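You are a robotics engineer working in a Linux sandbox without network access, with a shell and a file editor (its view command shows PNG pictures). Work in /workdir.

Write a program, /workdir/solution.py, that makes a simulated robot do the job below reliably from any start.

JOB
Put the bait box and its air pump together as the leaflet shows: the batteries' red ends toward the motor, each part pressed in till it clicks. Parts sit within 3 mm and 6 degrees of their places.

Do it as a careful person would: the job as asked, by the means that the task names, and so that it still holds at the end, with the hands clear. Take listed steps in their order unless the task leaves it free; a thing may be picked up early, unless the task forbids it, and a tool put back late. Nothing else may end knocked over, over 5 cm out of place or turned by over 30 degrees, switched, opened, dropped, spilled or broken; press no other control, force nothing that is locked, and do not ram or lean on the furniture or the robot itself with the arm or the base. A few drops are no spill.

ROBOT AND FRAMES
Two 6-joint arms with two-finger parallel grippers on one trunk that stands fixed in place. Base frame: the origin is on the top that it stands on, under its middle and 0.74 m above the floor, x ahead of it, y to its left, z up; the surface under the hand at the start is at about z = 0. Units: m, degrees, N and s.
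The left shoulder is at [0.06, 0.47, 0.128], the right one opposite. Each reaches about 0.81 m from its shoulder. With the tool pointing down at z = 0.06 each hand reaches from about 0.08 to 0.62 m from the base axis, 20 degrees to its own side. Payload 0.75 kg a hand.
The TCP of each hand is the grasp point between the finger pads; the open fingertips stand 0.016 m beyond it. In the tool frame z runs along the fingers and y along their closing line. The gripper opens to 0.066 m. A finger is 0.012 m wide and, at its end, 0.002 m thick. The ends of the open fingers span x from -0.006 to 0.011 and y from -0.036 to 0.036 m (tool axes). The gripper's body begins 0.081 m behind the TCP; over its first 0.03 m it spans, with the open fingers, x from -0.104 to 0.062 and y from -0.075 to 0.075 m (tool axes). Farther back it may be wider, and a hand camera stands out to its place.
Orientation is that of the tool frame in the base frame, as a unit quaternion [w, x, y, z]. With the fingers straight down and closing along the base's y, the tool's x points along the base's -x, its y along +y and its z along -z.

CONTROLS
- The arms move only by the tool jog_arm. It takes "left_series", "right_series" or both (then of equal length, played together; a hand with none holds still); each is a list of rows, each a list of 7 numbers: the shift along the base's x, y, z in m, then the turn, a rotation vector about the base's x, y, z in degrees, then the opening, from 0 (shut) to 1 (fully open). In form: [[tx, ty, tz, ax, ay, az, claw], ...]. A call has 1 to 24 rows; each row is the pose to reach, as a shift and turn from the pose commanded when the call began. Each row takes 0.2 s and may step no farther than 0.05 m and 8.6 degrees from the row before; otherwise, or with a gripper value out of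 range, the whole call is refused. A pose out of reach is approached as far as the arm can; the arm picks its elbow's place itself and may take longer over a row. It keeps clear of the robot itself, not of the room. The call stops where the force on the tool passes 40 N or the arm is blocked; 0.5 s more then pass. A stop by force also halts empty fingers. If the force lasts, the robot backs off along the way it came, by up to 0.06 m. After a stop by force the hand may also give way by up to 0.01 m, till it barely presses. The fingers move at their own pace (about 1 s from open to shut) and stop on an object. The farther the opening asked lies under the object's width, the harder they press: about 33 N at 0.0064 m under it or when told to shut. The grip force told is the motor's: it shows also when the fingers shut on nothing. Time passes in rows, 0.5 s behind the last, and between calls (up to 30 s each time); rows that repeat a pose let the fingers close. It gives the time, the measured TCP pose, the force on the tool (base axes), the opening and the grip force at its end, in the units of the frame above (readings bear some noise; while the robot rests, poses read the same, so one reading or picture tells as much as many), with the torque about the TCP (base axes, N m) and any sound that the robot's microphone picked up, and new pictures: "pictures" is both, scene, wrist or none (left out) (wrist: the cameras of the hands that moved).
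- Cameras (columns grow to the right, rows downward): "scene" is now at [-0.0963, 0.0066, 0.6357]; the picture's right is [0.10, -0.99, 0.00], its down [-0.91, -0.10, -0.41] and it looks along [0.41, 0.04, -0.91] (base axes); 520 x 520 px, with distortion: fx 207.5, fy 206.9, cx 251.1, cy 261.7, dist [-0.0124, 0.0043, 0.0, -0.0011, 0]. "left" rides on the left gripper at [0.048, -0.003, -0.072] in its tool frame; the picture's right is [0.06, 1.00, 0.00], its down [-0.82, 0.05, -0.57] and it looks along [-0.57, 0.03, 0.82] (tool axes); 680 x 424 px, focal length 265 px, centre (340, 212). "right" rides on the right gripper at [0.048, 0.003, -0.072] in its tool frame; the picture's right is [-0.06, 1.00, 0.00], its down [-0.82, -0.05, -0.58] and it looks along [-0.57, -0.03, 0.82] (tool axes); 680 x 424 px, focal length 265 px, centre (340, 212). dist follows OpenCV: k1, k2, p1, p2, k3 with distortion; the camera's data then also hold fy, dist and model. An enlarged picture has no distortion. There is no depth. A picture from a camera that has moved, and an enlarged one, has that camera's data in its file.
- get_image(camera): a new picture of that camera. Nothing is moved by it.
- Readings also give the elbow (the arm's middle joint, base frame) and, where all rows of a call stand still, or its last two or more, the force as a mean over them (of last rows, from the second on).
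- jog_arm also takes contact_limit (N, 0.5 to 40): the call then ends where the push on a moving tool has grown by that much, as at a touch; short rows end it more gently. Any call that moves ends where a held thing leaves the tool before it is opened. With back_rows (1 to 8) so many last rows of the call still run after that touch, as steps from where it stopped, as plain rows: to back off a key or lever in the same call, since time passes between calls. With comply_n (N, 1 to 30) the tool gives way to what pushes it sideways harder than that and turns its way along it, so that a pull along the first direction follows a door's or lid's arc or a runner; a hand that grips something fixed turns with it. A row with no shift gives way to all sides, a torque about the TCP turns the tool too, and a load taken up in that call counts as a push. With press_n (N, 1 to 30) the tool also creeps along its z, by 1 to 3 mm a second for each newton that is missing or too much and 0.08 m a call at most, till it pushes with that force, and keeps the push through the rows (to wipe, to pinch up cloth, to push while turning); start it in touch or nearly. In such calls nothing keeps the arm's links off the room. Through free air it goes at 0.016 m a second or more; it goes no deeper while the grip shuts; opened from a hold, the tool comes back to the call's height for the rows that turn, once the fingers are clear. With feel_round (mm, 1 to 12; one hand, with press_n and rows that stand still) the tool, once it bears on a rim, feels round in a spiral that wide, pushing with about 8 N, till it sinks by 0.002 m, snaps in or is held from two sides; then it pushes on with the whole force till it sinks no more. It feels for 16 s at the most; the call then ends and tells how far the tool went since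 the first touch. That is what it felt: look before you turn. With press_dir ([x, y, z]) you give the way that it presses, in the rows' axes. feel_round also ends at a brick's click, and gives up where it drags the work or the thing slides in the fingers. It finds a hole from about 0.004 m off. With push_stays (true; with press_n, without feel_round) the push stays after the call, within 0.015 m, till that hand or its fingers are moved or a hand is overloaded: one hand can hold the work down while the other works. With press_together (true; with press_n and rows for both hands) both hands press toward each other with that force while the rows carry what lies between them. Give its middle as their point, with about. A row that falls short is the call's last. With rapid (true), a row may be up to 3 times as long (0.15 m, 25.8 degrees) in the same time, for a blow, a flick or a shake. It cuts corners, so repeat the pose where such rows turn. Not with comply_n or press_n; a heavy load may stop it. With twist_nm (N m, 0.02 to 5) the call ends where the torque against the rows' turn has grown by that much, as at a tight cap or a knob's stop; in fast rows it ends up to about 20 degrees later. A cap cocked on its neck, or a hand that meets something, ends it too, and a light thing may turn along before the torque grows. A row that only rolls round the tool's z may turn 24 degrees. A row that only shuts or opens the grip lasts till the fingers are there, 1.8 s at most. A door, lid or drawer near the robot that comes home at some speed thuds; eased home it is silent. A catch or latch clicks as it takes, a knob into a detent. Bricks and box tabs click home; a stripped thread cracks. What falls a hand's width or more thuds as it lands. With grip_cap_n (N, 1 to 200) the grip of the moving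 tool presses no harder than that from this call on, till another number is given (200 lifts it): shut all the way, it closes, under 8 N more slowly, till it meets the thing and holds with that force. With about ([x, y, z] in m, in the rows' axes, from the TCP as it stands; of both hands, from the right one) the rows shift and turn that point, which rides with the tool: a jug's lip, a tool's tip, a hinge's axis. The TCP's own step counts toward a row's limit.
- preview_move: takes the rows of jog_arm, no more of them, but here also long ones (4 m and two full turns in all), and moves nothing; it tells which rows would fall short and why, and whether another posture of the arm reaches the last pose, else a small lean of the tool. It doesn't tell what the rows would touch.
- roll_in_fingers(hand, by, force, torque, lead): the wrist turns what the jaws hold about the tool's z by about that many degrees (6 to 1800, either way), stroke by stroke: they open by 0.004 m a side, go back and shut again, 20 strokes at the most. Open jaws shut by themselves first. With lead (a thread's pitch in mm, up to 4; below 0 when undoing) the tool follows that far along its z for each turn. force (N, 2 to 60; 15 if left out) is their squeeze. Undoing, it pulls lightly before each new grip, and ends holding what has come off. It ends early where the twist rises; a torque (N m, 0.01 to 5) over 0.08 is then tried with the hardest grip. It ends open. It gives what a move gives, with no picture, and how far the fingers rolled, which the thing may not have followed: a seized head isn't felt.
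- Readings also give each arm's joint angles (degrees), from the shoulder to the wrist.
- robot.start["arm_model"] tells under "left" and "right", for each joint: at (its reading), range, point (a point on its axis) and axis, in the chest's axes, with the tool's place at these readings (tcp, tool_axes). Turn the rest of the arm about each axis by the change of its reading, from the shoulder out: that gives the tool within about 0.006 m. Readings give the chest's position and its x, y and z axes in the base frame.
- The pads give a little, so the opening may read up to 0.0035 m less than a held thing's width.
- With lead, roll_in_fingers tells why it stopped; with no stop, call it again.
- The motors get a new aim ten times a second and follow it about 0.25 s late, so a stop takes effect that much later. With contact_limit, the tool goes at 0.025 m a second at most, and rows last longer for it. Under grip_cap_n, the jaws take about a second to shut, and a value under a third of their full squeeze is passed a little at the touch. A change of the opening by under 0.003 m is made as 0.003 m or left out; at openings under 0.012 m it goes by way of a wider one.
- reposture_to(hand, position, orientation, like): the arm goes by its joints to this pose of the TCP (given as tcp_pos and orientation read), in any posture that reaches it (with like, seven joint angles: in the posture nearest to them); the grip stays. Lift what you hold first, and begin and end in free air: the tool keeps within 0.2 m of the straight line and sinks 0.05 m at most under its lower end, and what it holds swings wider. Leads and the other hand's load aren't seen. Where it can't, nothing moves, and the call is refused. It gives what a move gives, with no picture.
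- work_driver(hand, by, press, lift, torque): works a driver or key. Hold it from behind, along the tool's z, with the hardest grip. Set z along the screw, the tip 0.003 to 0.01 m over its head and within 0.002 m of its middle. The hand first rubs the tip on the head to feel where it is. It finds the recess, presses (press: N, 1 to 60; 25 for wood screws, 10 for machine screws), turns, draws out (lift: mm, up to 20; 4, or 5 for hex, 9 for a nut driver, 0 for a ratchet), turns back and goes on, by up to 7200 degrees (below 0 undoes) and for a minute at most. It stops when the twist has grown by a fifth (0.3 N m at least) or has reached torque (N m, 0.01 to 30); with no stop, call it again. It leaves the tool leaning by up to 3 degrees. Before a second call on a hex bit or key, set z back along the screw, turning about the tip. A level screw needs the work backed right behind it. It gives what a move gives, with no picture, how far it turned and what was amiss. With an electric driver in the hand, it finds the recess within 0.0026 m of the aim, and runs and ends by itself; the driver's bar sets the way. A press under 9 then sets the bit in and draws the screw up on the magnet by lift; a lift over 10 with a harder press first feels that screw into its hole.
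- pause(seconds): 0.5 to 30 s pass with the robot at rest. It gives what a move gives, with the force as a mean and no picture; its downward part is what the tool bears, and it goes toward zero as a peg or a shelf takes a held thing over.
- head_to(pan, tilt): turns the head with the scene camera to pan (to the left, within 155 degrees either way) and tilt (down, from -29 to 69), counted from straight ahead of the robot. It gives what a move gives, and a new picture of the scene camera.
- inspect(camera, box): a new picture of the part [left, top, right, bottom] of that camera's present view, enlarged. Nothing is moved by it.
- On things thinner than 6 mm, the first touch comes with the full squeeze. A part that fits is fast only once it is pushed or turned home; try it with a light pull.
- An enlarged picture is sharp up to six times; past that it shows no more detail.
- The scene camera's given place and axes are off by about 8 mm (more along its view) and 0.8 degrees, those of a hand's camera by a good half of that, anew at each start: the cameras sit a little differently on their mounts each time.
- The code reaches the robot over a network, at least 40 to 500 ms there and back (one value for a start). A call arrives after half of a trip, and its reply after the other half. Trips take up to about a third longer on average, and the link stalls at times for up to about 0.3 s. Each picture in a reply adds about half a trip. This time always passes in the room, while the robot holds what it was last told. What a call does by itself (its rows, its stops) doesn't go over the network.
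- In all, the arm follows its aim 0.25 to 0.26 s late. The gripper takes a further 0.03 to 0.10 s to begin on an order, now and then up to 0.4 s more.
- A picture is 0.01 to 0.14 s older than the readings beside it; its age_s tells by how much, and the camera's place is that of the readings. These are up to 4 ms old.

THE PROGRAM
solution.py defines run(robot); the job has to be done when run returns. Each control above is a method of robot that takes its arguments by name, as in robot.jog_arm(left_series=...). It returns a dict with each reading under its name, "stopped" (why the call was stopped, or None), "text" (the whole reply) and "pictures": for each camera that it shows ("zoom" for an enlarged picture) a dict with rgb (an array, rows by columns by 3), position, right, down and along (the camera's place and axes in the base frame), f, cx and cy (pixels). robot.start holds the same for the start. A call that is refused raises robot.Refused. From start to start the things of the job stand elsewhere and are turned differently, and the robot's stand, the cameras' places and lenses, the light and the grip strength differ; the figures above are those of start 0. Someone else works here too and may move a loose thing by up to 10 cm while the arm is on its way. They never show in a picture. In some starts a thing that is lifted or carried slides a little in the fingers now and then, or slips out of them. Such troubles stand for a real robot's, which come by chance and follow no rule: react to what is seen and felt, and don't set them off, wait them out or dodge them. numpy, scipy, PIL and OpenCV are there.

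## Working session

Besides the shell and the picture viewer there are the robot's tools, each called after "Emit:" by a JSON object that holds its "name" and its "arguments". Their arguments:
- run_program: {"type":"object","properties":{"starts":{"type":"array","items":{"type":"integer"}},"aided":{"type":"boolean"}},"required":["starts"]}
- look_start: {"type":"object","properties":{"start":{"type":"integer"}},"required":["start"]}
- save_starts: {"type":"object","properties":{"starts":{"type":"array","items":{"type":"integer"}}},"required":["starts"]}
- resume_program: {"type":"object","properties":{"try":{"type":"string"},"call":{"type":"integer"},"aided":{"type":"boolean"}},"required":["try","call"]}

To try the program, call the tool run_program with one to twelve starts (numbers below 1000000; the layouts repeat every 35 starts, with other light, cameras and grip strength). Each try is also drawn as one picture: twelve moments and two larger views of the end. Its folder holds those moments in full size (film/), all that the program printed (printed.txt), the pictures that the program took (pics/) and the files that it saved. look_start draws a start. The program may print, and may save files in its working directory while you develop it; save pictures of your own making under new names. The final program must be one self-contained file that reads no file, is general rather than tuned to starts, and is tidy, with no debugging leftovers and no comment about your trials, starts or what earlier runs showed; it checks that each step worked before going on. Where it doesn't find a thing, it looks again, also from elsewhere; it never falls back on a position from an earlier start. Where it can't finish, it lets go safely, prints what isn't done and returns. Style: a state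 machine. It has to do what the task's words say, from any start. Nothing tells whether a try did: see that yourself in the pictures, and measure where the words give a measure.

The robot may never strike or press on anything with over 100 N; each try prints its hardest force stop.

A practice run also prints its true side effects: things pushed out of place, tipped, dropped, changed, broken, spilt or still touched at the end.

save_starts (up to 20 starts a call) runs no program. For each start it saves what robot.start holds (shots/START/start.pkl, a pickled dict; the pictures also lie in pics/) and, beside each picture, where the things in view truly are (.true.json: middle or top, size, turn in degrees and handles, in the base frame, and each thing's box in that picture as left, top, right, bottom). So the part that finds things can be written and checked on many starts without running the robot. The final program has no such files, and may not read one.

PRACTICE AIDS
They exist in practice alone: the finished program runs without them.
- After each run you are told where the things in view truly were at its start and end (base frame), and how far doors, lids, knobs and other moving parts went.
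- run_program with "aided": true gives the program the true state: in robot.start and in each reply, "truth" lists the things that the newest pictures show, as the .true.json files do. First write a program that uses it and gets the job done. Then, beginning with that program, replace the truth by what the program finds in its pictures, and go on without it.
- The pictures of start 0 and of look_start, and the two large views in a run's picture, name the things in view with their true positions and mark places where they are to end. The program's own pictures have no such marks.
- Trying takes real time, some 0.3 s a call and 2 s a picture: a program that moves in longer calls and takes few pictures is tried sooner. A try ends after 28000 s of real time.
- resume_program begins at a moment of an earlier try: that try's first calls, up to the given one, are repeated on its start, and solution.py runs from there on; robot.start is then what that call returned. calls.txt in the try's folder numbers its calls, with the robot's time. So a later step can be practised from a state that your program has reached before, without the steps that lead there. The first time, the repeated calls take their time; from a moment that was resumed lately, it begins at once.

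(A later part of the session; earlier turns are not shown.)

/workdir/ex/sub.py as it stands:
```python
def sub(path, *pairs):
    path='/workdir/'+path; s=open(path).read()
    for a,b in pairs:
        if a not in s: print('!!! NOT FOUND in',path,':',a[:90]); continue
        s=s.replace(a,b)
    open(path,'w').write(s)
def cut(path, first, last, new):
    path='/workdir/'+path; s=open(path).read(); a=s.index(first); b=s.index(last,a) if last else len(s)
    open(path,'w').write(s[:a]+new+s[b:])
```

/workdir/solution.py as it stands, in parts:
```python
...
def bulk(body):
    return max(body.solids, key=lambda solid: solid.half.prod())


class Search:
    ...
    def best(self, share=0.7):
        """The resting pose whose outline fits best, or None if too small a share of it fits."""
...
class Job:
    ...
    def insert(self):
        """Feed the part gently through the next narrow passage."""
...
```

```bash
cd /workdir && ls && wc -l src/*.py && grep -n "def refit" -A48 src/i_cell.py
```

```text
ex
lay.py
mk.sh
mont.py
pics
runs
shots
solution.py
src
src_bak_018
src_bak_019
src_bak_020
src_bak_021
src_bak_023
src_bak_025
src_bak_026
src_bak_029
start0
v
    88 src/a_geom.py
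   165 src/b_shape.py
    70 src/c_parts.py
   252 src/d_vision.py
   155 src/e_kin.py
   240 src/f_arm.py
   293 src/g_plan.py
   179 src/h_find.py
   243 src/i_cell.py
   447 src/j_job.py
  2132 total
77:    def refit(self, part, view, witness=None):
78-        """Try to find a part that has slid or tilted from where it was believed to be; None if the view can't tell.
79-
80-        A witness is another view that shows the part; it has to agree.
81-        """
82-        view.frame, pivot, others = view.camera.frame, carry(part.frame, part.pivot), self.bodies(part)
83-        axis = next((arm.tool for arm in self.rig.arms if arm.load is part), part).frame[:3, 1]
84-        mount = pose(-pivot) @ part.frame
85-
86-        def fitted(start, doubt, picture):
87-            return fit([part.body.at(start @ mount)], start, np.linalg.inv(doubt), [picture], others)
88-
89-        fits = [fitted(pose(pivot, turn(angle * DEG * axis)), ASTRAY, view) for angle in (0, 15, -15, 30, -30)]
90-        best = max(fits, key=lambda result: result.share * result.length)
91-        if best.share < 0.7 or best.length < max(0.06, 1.2 * bulk(part.body).radius):
92-            return False
93-        if axis @ np.linalg.inv(best.evidence + np.linalg.inv(ASTRAY))[3:, 3:] @ axis > (2.5 * DEG) ** 2:
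94-            return None
95-        if witness and fitted(best.frame, GRIPPED, witness).share < 0.65:
96-            return False
97-        part.put(part.parent, best.frame @ mount, ASTRAY)
98-        part.doubted = not self.rig.measure(part, part.body, view, others, search=False)
99-        return not part.doubted
100-
101-    def locate(self, thing, view, level=0.0, closer=True):
102-        """Look for a thing that rests at a level anywhere in a view, and more closely if the view cuts it off."""
103-        marker = self.marker(thing)
104-        riders = [other for other in self.things if other.root is thing and other is not marker]
105-        group = [other.body.at(inverse(marker.frame) @ other.frame) for other in (marker, *riders)]
106-        view.frame = view.camera.frame
107-        rests = [shifted(rest, level * Z) for rest in (POSES[thing.name] if marker is thing else turned([marker.seat]))]
108-        frame = Search(view, group, rests, self.bodies()).best()
109-        if frame is None or (level and self.lid.body.distance(frame[:3, 3]) > 0.025):
110-            return
111-        shell = marker.body.at(frame).shell()
112-        if view.shows(view.project(shell)[0]).mean() < 0.9:
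113-            if closer and view.camera is self.rig.scene:
114-                self.locate(thing, self.rig.scene_view(shell, margin=20), level, closer=False)
115-            return
116-        if marker is self.box and frame[:3, 0] @ thing.frame[:3, 0] < 0:
117-            frame = frame @ pose(axes=turn(np.pi * Z))
118-        thing.hang(None, frame @ inverse(marker.frame) @ thing.frame, ANYWHERE + (thing is self.pipe) * LET_GO)
119-        thing.found, marker.doubted = True, False
120-        share = 0.8 if thing is self.pipe else 0.6
121-        thing.found = bool(self.rig.measure(marker, marker.body, view, self.bodies(marker), share, search=False))
122-
123-    def locate_leaflet(self):
124-        self.rig.overview.frame = self.rig.scene.frame
125-        self.leaflet.put(None, find_leaflet(self.rig.overview), EXACT)
```

```bash
cd /workdir && cat src/i_cell.py
```

```text
# ---------------------------------------------------------------- the table as the robot knows it

POSES = {
    'box': turned([pose()], range(0, 180, 15)),
    'lid': turned([pose()]),
    'pump': turned([*RESTS['pump'], pose(0.02 * Z, turn(-90 * DEG * X))]),
    'cover': turned([pose()], range(0, 180, 15)),
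    'plug': [pose()],
    'battery': turned(RESTS['battery']),
    'pipe': turned([IN_STAND]),
}
ANYWHERE = spread((20 * MM, 20 * MM, 0.2 * MM), (0.15 * DEG, 0.15 * DEG, 5 * DEG))
LET_GO = spread((2 * MM, 2 * MM, 1.5 * MM), 2 * DEG)
LAID_DOWN = spread((2 * MM, 2 * MM, 0.4 * MM), (0.3 * DEG, 0.3 * DEG, 2 * DEG))
CLICKED = spread(0.8 * MM, (0.8 * DEG, 0.8 * DEG, 1.5 * DEG))
JOSTLED = spread((1.5 * MM, 1.5 * MM, 0), (0, 0, 1 * DEG))
GRIPPED = spread(2 * MM, 2.5 * DEG)
SLIDING = spread((1.5 * MM, 0.3 * MM, 1.5 * MM), (0.7 * DEG, 4 * DEG, 0.7 * DEG))
ASTRAY = spread(5 * MM, 6 * DEG)
LID_TOP = 92 * MM
TILES = (((0.04, 0.64), (-0.24, 0.24)), ((0.04, 0.64), (0.12, 0.56)), ((0.04, 0.64), (-0.50, -0.08)))
# Places for the left hand to look from or to wait at: x, y, z and the way it faces.
STATIONS = ((0.26, 0.30, 0.27, -50), (0.28, 0.17, 0.25, -100), (0.36, 0.25, 0.26, -10))
LOOKOUTS = (*STATIONS, (0.45, 0.30, 0.22, -90), (0.50, 0.28, 0.24, -115), (0.16, 0.16, 0.25, -90),
            (0.26, 0.10, 0.23, -50), (0.45, 0.40, 0.22, -30))
PARKED = (0.30, 0.47, 0.28, 0)


class Cell:
    """The things on the table, the ways to see them, and the arms' ways between them."""

    def __init__(self, robot):
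        self.rig = Rig(robot)
        names = 'box lid pump cover plug battery battery pipe stand leaflet'.split()
        self.things = [Thing(self.rig.belief, name) for name in names]
        self.box, self.lid, *_, self.pipe, self.stand, self.leaflet = self.things
        self.parts = self.things[:-2]
        for part in self.parts:
            part.pivot = HOLDS[part.name][0].frame[:3, 3] * (part is not self.box)
        self.stand.hang(self.pipe, inverse(IN_STAND), EXACT)
        self.abroad, self.random = list(self.rig.arms), np.random.default_rng(0)

    def named(self, name):
        return [thing for thing in self.things if thing.name == name]

    def bodies(self, *left_out):
        return [thing.body for thing in self.things if thing.root.found and thing not in left_out] + FIXTURES

    def marker(self, thing):
        """The part by which a thing is best known: a closed box shows mostly its lid."""
        return self.lid if thing is self.box and self.lid.seated else thing

    def seat_of(self, part):
        """The part that has the seat for this one."""
        return self.named(SEATS[part.name][0])[0]

    def lose(self, part):
        part.put(None, part.frame, ANYWHERE)
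        part.found, part.seated = False, False

    def missing(self):
        return [part for part in self.parts if part.root is part and not part.found]

    def study(self, view):
        """Fit the known parts to a view; tells for each if it is there, or None if the view can't tell."""
        verdicts = dict.fromkeys(self.parts)
        for part in self.parts * 2:
            if part.root.found and verdicts[part] is None:
                # Under the lid the box shows little more than its foot, which may fade into the table's shade.
                share = 0.45 if part is self.box and self.lid.parent and not self.lid.seated else 0.6
                verdicts[part] = self.rig.measure(part, part.body, view, self.bodies(part), share)
                part.doubted = part.doubted if verdicts[part] is None else not verdicts[part]
        return verdicts

    def refit(self, part, view, witness=None):
        """Try to find a part that has slid or tilted from where it was believed to be; None if the view can't tell.

        A witness is another view that shows the part; it has to agree.
        """
        view.frame, pivot, others = view.camera.frame, carry(part.frame, part.pivot), self.bodies(part)
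        axis = next((arm.tool for arm in self.rig.arms if arm.load is part), part).frame[:3, 1]
        mount = pose(-pivot) @ part.frame

        def fitted(start, doubt, picture):
            return fit([part.body.at(start @ mount)], start, np.linalg.inv(doubt), [picture], others)

        fits = [fitted(pose(pivot, turn(angle * DEG * axis)), ASTRAY, view) for angle in (0, 15, -15, 30, -30)]
        best = max(fits, key=lambda result: result.share * result.length)
        if best.share < 0.7 or best.length < max(0.06, 1.2 * bulk(part.body).radius):
            return False
        if axis @ np.linalg.inv(best.evidence + np.linalg.inv(ASTRAY))[3:, 3:] @ axis > (2.5 * DEG) ** 2:
            return None
        if witness and fitted(best.frame, GRIPPED, witness).share < 0.65:
            return False
        part.put(part.parent, best.frame @ mount, ASTRAY)
        part.doubted = not self.rig.measure(part, part.body, view, others, search=False)
        return not part.doubted

    def locate(self, thing, view, level=0.0, closer=True):
        """Look for a thing that rests at a level anywhere in a view, and more closely if the view cuts it off."""
        marker = self.marker(thing)
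        riders = [other for other in self.things if other.root is thing and other is not marker]
        group = [other.body.at(inverse(marker.frame) @ other.frame) for other in (marker, *riders)]
        view.frame = view.camera.frame
        rests = [shifted(rest, level * Z) for rest in (POSES[thing.name] if marker is thing else turned([marker.seat]))]
        frame = Search(view, group, rests, self.bodies()).best()
        if frame is None or (level and self.lid.body.distance(frame[:3, 3]) > 0.025):
            return
        shell = marker.body.at(frame).shell()
        if view.shows(view.project(shell)[0]).mean() < 0.9:
            if closer and view.camera is self.rig.scene:
                self.locate(thing, self.rig.scene_view(shell, margin=20), level, closer=False)
            return
        if marker is self.box and frame[:3, 0] @ thing.frame[:3, 0] < 0:
            frame = frame @ pose(axes=turn(np.pi * Z))
        thing.hang(None, frame @ inverse(marker.frame) @ thing.frame, ANYWHERE + (thing is self.pipe) * LET_GO)
        thing.found, marker.doubted = True, False
        share = 0.8 if thing is self.pipe else 0.6
        thing.found = bool(self.rig.measure(marker, marker.body, view, self.bodies(marker), share, search=False))

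    def locate_leaflet(self):
        self.rig.overview.frame = self.rig.scene.frame
        self.leaflet.put(None, find_leaflet(self.rig.overview), EXACT)
        self.leaflet.found = True

    def locate_fallen_pipe(self, view):
        """Look for the pipe in any attitude, in a hand's view and from above at once."""
        pipe = self.pipe
        for ray in blue_rays(view):
            views = [view, self.rig.scene_view(ray, margin=45)]
            if (frame := find_fallen_pipe(views, ray, self.bodies())) is not None:
                pipe.hang(None, frame, ASTRAY)
                verdicts = [self.rig.measure(pipe, pipe.body, view, self.bodies(), search=False) for view in views]
                pipe.found, pipe.doubted = any(verdicts), False
                return

    def locate_on_box(self, part, view):
        """Look for a part that has fallen into its seat, onto it or onto the lid."""
        for rise in (0.002, 0.012):
            part.hang(self.seat_of(part), shifted(part.seat, rise * Z), ASTRAY)
            if self.refit(part, view):
                part.found = True
                return
        self.lose(part)
        if self.lid.seated:
            self.locate(part, view, LID_TOP)

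    def discover(self, view):
        for part in self.missing():
            self.locate(part, view)
            if not part.found and part.seat is not None and self.box.found:
                self.locate_on_box(part, view)
        if not self.pipe.root.found and self.stand.parent is None and view.camera is not self.rig.scene:
            self.locate_fallen_pipe(view)

    def scan(self):
        """Go over the whole table with the scene camera, for parts that have gone and for missing ones."""
        views = [self.rig.scene_view(np.array([(x, y, 0) for x in xs for y in ys]), margin=0) for xs, ys in TILES]
        for view in views:
            self.study(view)
        for part in self.parts:
            part.found &= part.parent is not None or not self.marker(part).doubted
        for view in views:
            self.discover(view)

    def overhead(self, *things):
        return self.rig.scene_view(np.vstack([thing.body.shell() for thing in things]))

    def look(self, arm, part, *others):
        """Study a part by a hand's camera and, together with other things, from above; look harder if it isn't there.

        The view that shows more of the part comes first, for the other one is more easily misread.
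        """
        views = sorted((self.rig.hand_view(arm), self.overhead(part, *others)),
                       key=lambda view: -visible_edges(view, [part.body], self.bodies(part)).extent)
        studies = [self.study(view) for view in views]
        amiss = arm.load is part and not any(study[part] for study in studies)
        for view, study, other, other_study in zip(views, studies, views[::-1], studies[::-1]):
            if study[part] is False or amiss:
                found = self.refit(part, view, other if other_study[part] else None)
                if found is not False:
                    study[part] = found
                if found:
                    self.rig.measure(part, part.body, other, self.bodies(part))
                    break
        weight = (None, False, True).index
        verdicts = {thing: max((study[thing] for study in studies), key=weight) for thing in self.parts}
        for thing, verdict in verdicts.items():
            thing.doubted &= not verdict
        return verdicts

    def travel(self, arm, goal, then=None):
        """Bring a hand to the goal, if the robot allows that and the pose that is to follow."""
        postures = route(arm, goal, self.bodies(arm.load))
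        if then is not None and not arm.reaches([*postures, arm.posture_for(then)]):
            arm.shunned.append((then, np.inf))
            raise OutOfReach(f'the {arm.side} arm would fall short')
        if arm not in self.abroad:
            self.abroad.append(arm)
        arm.drive(postures)
        if arm.load:
            arm.load.loosen(SLIDING)

    def station(self, arm, x, y, z, yaw):
        """A pose given for the left arm, or its mirror image for the right one."""
        side = np.sign(arm.kinematics.shoulder[1])
        return pose((x, side * y, z), pointing(side * yaw * DEG))

    def make_way(self, working=None):
        """Park the arms that are not at work."""
        for arm in [arm for arm in self.abroad if arm is not working]:
            self.travel(arm, self.station(arm, *PARKED))
            self.abroad.remove(arm)

    def tour(self, arm, stations):
        """Views of the table from those stations that the hand can safely take."""
        self.make_way(arm)
        for goal in (self.station(arm, *station) for station in stations):
            if np.isfinite(strain(arm, goal)) and arm_clearance(arm, goal, hand_balls(OPEN), self.bodies()) > 0.02:
                with suppress(OutOfReach):
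                    self.travel(arm, goal, then=goal)
                    yield self.rig.hand_view(arm)

    def comb(self, arm):
        """Look for missing parts with a hand's camera, from places that differ a little each time."""
        for view in self.tour(arm, LOOKOUTS + self.random.uniform(-1, 1, np.shape(LOOKOUTS)) * (0.03, 0.03, 0, 20)):
            self.study(view)
            self.discover(view)
            if not self.missing():
                return

    def calibrate(self, arm):
        """Learn where the hand's camera sits from the fingertips, and the joints' errors from the parts."""
        for view in self.tour(arm, STATIONS):
            if not np.any(arm.camera.colour_cast):
                view.balance()
            mask, view.masked = view.masked, 0 * view.masked
            self.rig.measure(arm.tool, Body('fingers', arm.fingers(), arm.tool.frame), view, [], share=0.8)
            view.masked = mask
            self.study(view)
            self.discover(view)
```

```bash
cd /workdir && cat src/j_job.py
```

```text
# ---------------------------------------------------------------- the job as a state machine

State = Enum('State', 'SURVEY CHOOSE SEARCH TAKE CARRY SET_DOWN INSERT PUSH CHECK PRESS RECOVER FINISH DONE')

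# The narrow passages on a part's way in: the height over its seat to aim from, and the height to feed it down to.
PASSAGES = {'lid': [(11, 2)], 'pump': [(8, 1)], 'battery': [(24, 14)], 'cover': [(38, 28), (24, 14)],
            'pipe': [(75, 58), (16, 5)], 'plug': [(12, 3)]}
THROUGH = 2.5 * MM
# How far over its seat a part may stand, and how far it may lean, when only the click is wanting.
PROUD = {'lid': (4, 5), 'pump': (3, 5), 'battery': (9, 5), 'cover': (4, 5), 'pipe': (6, 9), 'plug': (4, 5)}
# Along x and y and about z: how far a seat may be from where it is seen, and the play that a part has in it.
BIAS, WINDOW = np.array([1.2 * MM, 1.2 * MM, 0.6 * DEG]), np.array([1 * MM, 1 * MM, 1 * DEG])
GENTLE, FIRM = 6, 34
CATCHES_PER_HOLD, PRESSES_PER_HOLD = 7, 2
# How often a state may be tried for one part before the job is given up.
PATIENCE = {State.SEARCH: 8, State.CHOOSE: 30, State.TAKE: 16, State.INSERT: 50, State.PRESS: 8}


def misfit(part, frame):
    """How a part stands to a frame, in that frame's axes: the shift of its pivot, and its turn."""
    relative = inverse(frame) @ part.frame
    rotation = turn_vector(relative[:3, :3]) * {'battery': 1 - X, 'plug': 1 - Z}.get(part.name, 1)
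    return carry(relative, part.pivot) - part.pivot, rotation


def best_dodge(catches):
    """The offset from the seat as seen that is likeliest to let a part in, given the offsets at which it has caught."""
    biases = np.random.default_rng(len(catches)).normal(size=(1000, 3)) * BIAS

    def chances(offsets):
        return np.exp(-0.5 * norm((np.array(offsets)[:, None] - biases) / WINDOW) ** 2)

    return biases[(chances(biases) @ (1 - 0.9 * chances(catches)).prod(0)).argmax()]


class Job:
    """Each state is a method that does one piece of the work, checks it and names the next state."""

    def __init__(self, robot):
        self.cell = Cell(robot)
        self.rig = self.cell.rig
        self.visits, self.trouble = Counter(), None
        self.part = self.arm = self.hold = self.goal = self.lid_seat = None
        self.box_moves, self.presses, self.mishaps, self.clicks, self.catches = 0, 0, 0, 0, []

    def run(self):
        state = State.SURVEY
        while state is not State.DONE and self.mishaps < 12:
            self.visits[state] += 1
            if state in PATIENCE and any(self.visits[tried] > limit for tried, limit in PATIENCE.items()):
                state = State.FINISH
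            try:
                state = getattr(self, state.name.lower())()
            except (Trouble, ValueError, cv2.error) as trouble:
                self.trouble, self.mishaps, state = trouble, self.mishaps + 1, State.RECOVER
        left = ', '.join(part.name for name in SEATS for part in self.cell.named(name) if not part.seated)
        print(f'Not clicked in: {left}. Last trouble: {self.trouble}.' if left else 'All parts are clicked in.')

    # ------------------------------------------------------------ what the states share

    @property
    def parent(self):
        return self.cell.seat_of(self.part)

    @property
    def target(self):
        """Where the part in work is to go: its seat as that now stands, or a place on the table."""
        return self.goal if self.part.seat is None else self.parent.frame @ self.part.seat

    @property
    def height(self):
        return misfit(self.part, self.target)[0][2]

    def effort_as_held(self, frames, bodies=()):
        """The cost of bringing the part to just over each of these poses, in the hold that it really has."""
        hold = replace(self.hold, frame=inverse(self.part.place))
        return effort([self.arm], [hold], pose(GRAZE * Z) @ np.array(frames), bodies).ravel()

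    def over_target(self, rise):
        """The tool's pose that holds the part so high over its target, and aside of where it has caught."""
        x, y, yaw = best_dodge(self.catches) if self.catches else (0, 0, 0)
        aside = pose(self.part.pivot + (x, y, 0), turn(yaw * Z)) @ pose(-self.part.pivot)
        return shifted(self.target @ aside, rise * Z) @ inverse(self.part.place)

    @property
    def clicked(self):
        return self.rig.clicks > self.clicks

    @property
    def onward(self):
        """The state that takes the work up again after a break in it."""
        if self.arm and self.arm.load:
            return State.CARRY
        unjudged = self.part and self.part.parent and self.part.root.found and not self.part.seated
        return State.CHECK if unjudged else State.CHOOSE

    def gripping(self, margin):
        return abs(self.arm.read('grip_width') - self.hold.width) < min(margin, 0.7 * self.hold.width)

    def watch(self):
        """Measure the held part and what is to take it; tells if that is where it was thought to be.

        Where the hand hides the part from both cameras, the width of the grip has to vouch for it.
        """
        cell = self.cell
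        for _ in range(2):
            verdicts = cell.look(self.arm, self.part, cell.box)
            if not verdicts[self.part] and (self.part.doubted or not self.gripping(3 * MM)):
                raise Trouble(f'the {self.part.name} is not seen in the hand')
            seen = verdicts[self.parent], verdicts[cell.marker(cell.box)]
            if True in seen or False not in seen:
                return True
            cell.box.loosen(16 * JOSTLED)
        return False

    def feed(self, rise, force, beyond):
        clicked = self.arm.sink(self.over_target(rise), force, beyond)
        self.cell.box.loosen(JOSTLED)
        self.part.loosen(SLIDING)
        if clicked:
            self.part.put(self.arm.tool, self.target, LET_GO)
        else:
            self.watch()
        return clicked

    def in_mouth(self):
        (shift, rotation), (height, lean) = misfit(self.part, self.target), PROUD[self.part.name]
        return norm(shift[:2]) < 3 * MM and shift[2] < height * MM and norm(rotation) < lean * DEG

    def note_catch(self):
        """Keep in mind where the part has caught on an edge; after many catches, give up this hold."""
        shift, rotation = misfit(self.part, self.target)
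        self.catches.append((*shift[:2], rotation[2]))
        self.trouble = f'the {self.part.name} caught on an edge'
        if len(self.catches) >= CATCHES_PER_HOLD:
            self.arm.shunned.append((self.target @ self.hold.frame, 3))
            raise Trouble(self.trouble)

    def draw_back(self, above=None):
        """Raise the part till all of it is over a passage, by default the last one."""
        above = above or PASSAGES[self.part.name][-1][0] * MM
        rise = max(above - self.height, 0) + 0.004 + 0.06 * norm(misfit(self.part, self.target)[1][:2])
        self.arm.move(shifted(self.arm.tool.frame, rise * Z), pace=0.005)
        self.part.loosen(SLIDING)

    def let_go(self, parent):
        arm, part = self.arm, self.part
        part.put(parent, part.frame, LET_GO)
        arm.load = None
        arm.grip(self.hold.width + 0.012)
        arm.withdraw()
        arm.grip(OPEN)

    def lift_clear(self):
        """Raise the load straight up till it is clear of everything."""
        arm, rises = self.arm, np.arange(0, 0.11, 0.01)
        gaps = clearance(arm.load.body.shell() + rises[:, None, None] * Z, 0, self.cell.bodies(arm.load), ample=0.02)
        arm.move(shifted(arm.tool.frame, rises[gaps.argmax()] * Z), pace=0.008)

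    def aim_at_table(self):
        """Make the nearest place where the hand can lay the part down its target."""
        part, bodies = self.part, self.cell.bodies(self.part)
        places, tolls = free_places(part.name, bodies, *RELAY_GRID)
        costs = self.effort_as_held(places) + tolls + 5 * norm(places[:, :3, 3] - part.frame[:3, 3])
        nearest = np.argsort(costs)[:40]
        costs = costs[nearest] + self.effort_as_held(places[nearest], bodies)
        if np.isinf(costs.min(initial=np.inf)):
            raise Trouble(f'there is no place to lay the {part.name} down')
        part.seat, self.goal, self.catches = None, places[nearest[costs.argmin()]], []

    def free_seats(self, part):
        """The seats that a part may go to; one that already lies in a seat keeps it."""
        if part.parent and part.seat is not None:
            return [part.seat]
        if part is self.cell.lid:
            return [self.lid_seat]
        taken = [other.seat[:3, 3] for other in self.cell.named(part.name) if other.seated]
        return [seat for slot in SEATS[part.name][1] for seat in slot
                if all(norm(seat[:3, 3] - spot) > MM for spot in taken)]

    def begin(self, part, transfer, seat):
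        self.part, self.arm, self.hold, self.goal = part, transfer.arm, transfer.hold, transfer.goal
        part.seat, self.catches, self.presses, self.mishaps = seat, [], 0, 0
        if not part.parent:
            self.clicks = self.rig.clicks
        return State.TAKE

    # ------------------------------------------------------------ the states

    def survey(self):
        """Find everything, and learn the errors of the arms and the cameras."""
        self.cell.make_way()
        self.rig.turn_head(0, 58)
        self.cell.locate_leaflet()
        self.cell.scan()
        for arm in self.rig.arms:
            self.cell.calibrate(arm)
        self.cell.locate_leaflet()
        return State.SEARCH if self.cell.missing() else State.CHOOSE

    def search(self):
        """Look for what is missing: from where the hand is, from above with the arms away, then from elsewhere."""
        cell = self.cell
        for arm in cell.abroad:
            cell.discover(self.rig.hand_view(arm))
        if cell.missing():
            cell.make_way()
            cell.scan()
        for arm in self.rig.arms:
            if cell.missing() and not arm.load:
                cell.comb(arm)
        if cell.missing():
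            self.trouble = f'the {cell.missing()[0].name} is not found'
        return self.onward

    def choose(self):
        """Pick the next part in the leaflet's order, and the arm, the hold and the goal for it."""
        cell, box, arms = self.cell, self.cell.box, self.rig.arms
        name = next((name for name in SEATS if not all(part.seated for part in cell.named(name))), None)
        if name is None:
            return State.FINISH
        for thing in cell.parts:
            marker = cell.marker(thing)
            in_doubt = thing.found and marker.doubted and not thing.parent
            if in_doubt and cell.study(cell.overhead(thing))[marker] is False:
                thing.found = False
                return State.SEARCH
        parts = [part for part in cell.named(name) if not part.seated and part.root.found]
        if not parts or not box.found:
            return State.SEARCH
        if name == 'lid':
            loose = [part.body for kind in SEATS for part in cell.named(kind) if part.found]
            transfer, self.lid_seat = best_site(arms, box.frame, loose, cell.bodies(*cell.parts), self.box_moves < 2)
            if transfer.arm and not cell.lid.parent:
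                self.box_moves += 1
                return self.begin(box, transfer, None)
        parts = [part for part in parts if part.parent] or parts
        free = self.free_seats(parts[0])
        goals = [cell.seat_of(parts[0]).frame @ seat for seat in free]
        options = {part: next_transfer(arms, name, part.frame, goals, cell.bodies(part)) for part in parts}
        part, transfer = min(options.items(), key=lambda option: option[1].cost)
        if not transfer.arm:
            self.trouble = f'no hand can bring the {name} to its place'
            return State.FINISH
        seat = next((seat for seat, goal in zip(free, goals) if goal is transfer.goal), None)
        return self.begin(part, transfer, seat)

    def take(self):
        """Close in on the part under the hand camera's eye, grip it and lift it."""
        cell, arm, part, hold = self.cell, self.arm, self.part, self.hold
        planned = part.frame

        def grasp(back=0.0):
            return part.frame @ hold.frame @ pose(-back * Z)

        def still_there():
            if cell.look(arm, part)[part] is False:
                cell.lose(part)
            shift, rotation = misfit(part, planned)
            return part.root.found and norm(shift) < 0.02 and norm(rotation) < 15 * DEG

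        cell.make_way(arm)
        cell.travel(arm, grasp(0.07), then=grasp())
        if not still_there():
            return State.CHOOSE
        arm.grip(hold.opening)
        arm.move(grasp(0.034))
        if not still_there():
            raise Trouble(f'the {part.name} has moved')
        arm.shunned.append((grasp(), 2))
        arm.settle(grasp(0.02), sideways=1.5 * MM, angle=1 * DEG)
        arm.settle(grasp(), sideways=1 * MM, upright=1.5 * MM, angle=1 * DEG)
        arm.grip(0)
        if not self.gripping(5 * MM):
            part.doubted = True
            raise Trouble(f'the fingers missed the {part.name}')
        if cell.stand.parent is part:
            cell.stand.put(None, cell.stand.frame, EXACT)
            cell.stand.found = True
        in_seat = part.parent and part.seat is not None
        part.put(arm.tool, part.frame, GRIPPED)
        arm.load = part
        if in_seat:
            self.draw_back()
            return State.INSERT
        upward = part.frame[:3, 2] if part is cell.pipe and part.frame[2, 2] > 0.9 else Z
        arm.move(shifted(arm.tool.frame, hold.lift * upward), pace=0.01)
        part.loosen(SLIDING)
        cell.look(arm, part)
        return State.CARRY

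    def carry(self):
        """Bring the part over its target; if the hold it really has won't do there, over a free place instead."""
        cell, arm, part = self.cell, self.arm, self.part
        if part.seat is not None and not cell.box.found:
            return State.SEARCH
        if (self.mishaps > 1 or len(self.catches) >= CATCHES_PER_HOLD
                or np.isinf(self.effort_as_held([self.target], cell.bodies(part))[0])):
            with suppress(Trouble):
                self.aim_at_table()
        cell.make_way(arm)
        cell.travel(arm, self.over_target(self.hold.lift + 0.015), then=self.over_target(0))
        if part.seat is None:
            return State.SET_DOWN
        cell.box.found = self.watch()
        return State.INSERT if cell.box.found else State.SEARCH

    def set_down(self):
        """Lower the part till the table bears it; by feel alone if it can't be seen in the hand."""
        cell, arm, part = self.cell, self.arm, self.part
        seen = self.mishaps < 3 and cell.look(arm, part)[part]
        if seen:
            arm.settle(self.over_target(0.008), sideways=1.5 * MM, angle=1 * DEG)
        if self.mishaps < 7:
            arm.sink(self.over_target(0), GENTLE, beyond=(6 if seen else 25) * MM)
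        self.let_go(None)
        part.put(None, nudged(self.goal, difference(part.frame, self.goal) * (1, 1, 0, 0, 0, 1)), LAID_DOWN)
        if not cell.look(arm, part)[part]:
            cell.lose(part)
        return State.CHOOSE

    def insert(self):
        """Feed the part gently through the next narrow passage."""
        arm, part = self.arm, self.part
        ahead = [passage for passage in np.array(PASSAGES[part.name]) * MM if self.height > passage[1] + THROUGH]
        if not ahead:
            return State.PUSH
        above, through = ahead[0]
        arm.settle(self.over_target(np.clip(self.height, above, above + 0.008)), sideways=1 * MM)
        if not self.watch():
            raise Trouble('the box is not where it was')
        arm.settle(self.over_target(above), sideways=0.5 * MM)
        if self.feed(through, GENTLE, 0):
            self.let_go(self.parent)
            return State.CHECK
        if self.height > through + THROUGH or norm(misfit(part, self.target)[1][:2]) > 4.5 * DEG:
            self.note_catch()
            self.draw_back(above)
        return State.INSERT

    def push(self):
        """Push the part home in the grip; let go once it is in its seat's mouth.

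        A pipe that is held by its tube would twist: it is left on the nozzle, to be taken anew by its bar.
        """
        if self.part is self.cell.pipe and norm(self.hold.frame[:2, 3] - self.part.pivot[:2]) > 0.03:
            self.feed(1.5 * MM, GENTLE, 0)
            self.presses = PRESSES_PER_HOLD
        else:
            self.feed(0, FIRM, 6 * MM)
        if not self.in_mouth():
            self.note_catch()
            self.draw_back()
            return State.INSERT
        self.let_go(self.parent)
        return State.CHECK

    def check(self):
        """Judge the part that was let go: it has to have clicked, and to be seen in its place.

        A part that has clicked is fast: it may be pressed, but taking it again would lift the box.
        """
        cell, part = self.cell, self.part
        if self.clicked:
            part.put(self.parent, self.target, CLICKED)
        verdicts = cell.look(self.arm, part, cell.box)
        if not verdicts[part]:
            cell.make_way()
            verdicts = cell.look(self.arm, part, cell.box)
        if verdicts[part] is False:
            cell.lose(cell.box if verdicts[cell.marker(cell.box)] is False else part)
            return State.SEARCH
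        shift, rotation = misfit(part, self.target)
        if not (self.clicked and norm(shift) < 3 * MM and norm(rotation) < 6 * DEG):
            self.trouble = f'the {part.name} did not go home'
            if self.presses < PRESSES_PER_HOLD and (self.clicked or self.in_mouth()):
                return State.PRESS
            if not self.clicked:
                return State.CHOOSE
            print(f'The {part.name} has clicked in, but seems to sit askew.')
        part.seated, self.visits = True, Counter()
        return State.CHOOSE

    def press(self):
        """Push the part home with the fingertips, which bear more than a grip does."""
        cell, part, arms, choices = self.cell, self.part, self.rig.arms, PRESSES[self.part.name]
        self.presses += 1
        costs = effort(arms, choices, [self.target], cell.bodies(part))
        push = cheapest(arms, choices, costs + [[[arm is not self.arm]] for arm in arms], [self.target])
        if not push.arm:
            return State.CHECK
        arm = self.arm = push.arm

        def spot(rise):
            return shifted(self.target @ push.hold.frame, (self.height + rise) * Z)

        cell.make_way(arm)
        cell.travel(arm, spot(0.05), then=spot(0))
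        if cell.look(arm, part)[part] is False:
            return State.CHECK
        arm.grip(push.hold.opening)
        arm.settle(spot(0.02), sideways=1.5 * MM)
        arm.settle(spot(0.006), sideways=1 * MM)
        arm.sink(spot(0), FIRM, beyond=0.01)
        arm.move(spot(0.06))
        arm.grip(OPEN)
        cell.box.loosen(JOSTLED)
        part.loosen(LET_GO)
        return State.CHECK

    def recover(self):
        """Get the hand clear after a mishap, and find out what it still holds."""
        arm = self.arm
        if arm is None:
            return State.SURVEY
        if arm.load and not self.gripping(8 * MM):
            self.cell.lose(arm.load)
            arm.load = None
        if arm.load and self.clicked:
            self.let_go(self.parent)
            return State.CHECK
        if arm.load and self.mishaps > 4:
            self.part.seat, self.goal, self.catches = None, shifted(self.part.frame, -self.part.frame[2, 3] * Z), []
            return State.SET_DOWN
        if arm.load:
            self.lift_clear()
            return State.CARRY
        if arm.read('gripper_force') > 5:
            arm.grip(arm.read('grip_width') + 0.012)
        if arm.tool.frame[2, 3] < 0.2:
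            arm.withdraw()
        arm.grip(OPEN)
        return State.SEARCH if self.cell.missing() else self.onward

    def finish(self):
        """Lay down whatever is still held, and take the hands away."""
        if self.arm and self.arm.load:
            self.aim_at_table()
            return State.CARRY
        self.cell.make_way()
        return State.DONE


def run(robot):
    Job(robot).run()
```

```bash
cd /workdir && python3 - <<'E'
import sys; sys.path.insert(0,'ex')
from sub import sub
sub('src/i_cell.py', ("if best.share < 0.7 or best.length < max(0.06, 1.2 * bulk(part.body).radius):", "if best.share < (0.7 if part.parent else 0.85) or best.length < max(0.06, 1.2 * bulk(part.body).radius):"))
E
./mk.sh && python3 ex/lint.py; awk 'length>120' solution.py; ./mk.sh ex/hook.py; cat mk.sh
```

```text
2132 solution.py
unused arg outline hollow
unused arg hit eye
unused def survey
unused def choose
unused def set_down
unused def insert
unused def check
unused def press
unused def recover
unused constants []
2260 solution.py
#!/bin/bash
# usage: mk.sh [extra files]  -> solution.py from src plus extras
cat src/*.py "$@" > solution.py && python3 -c "import ast;ast.parse(open('solution.py').read())" && wc -l solution.py
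```

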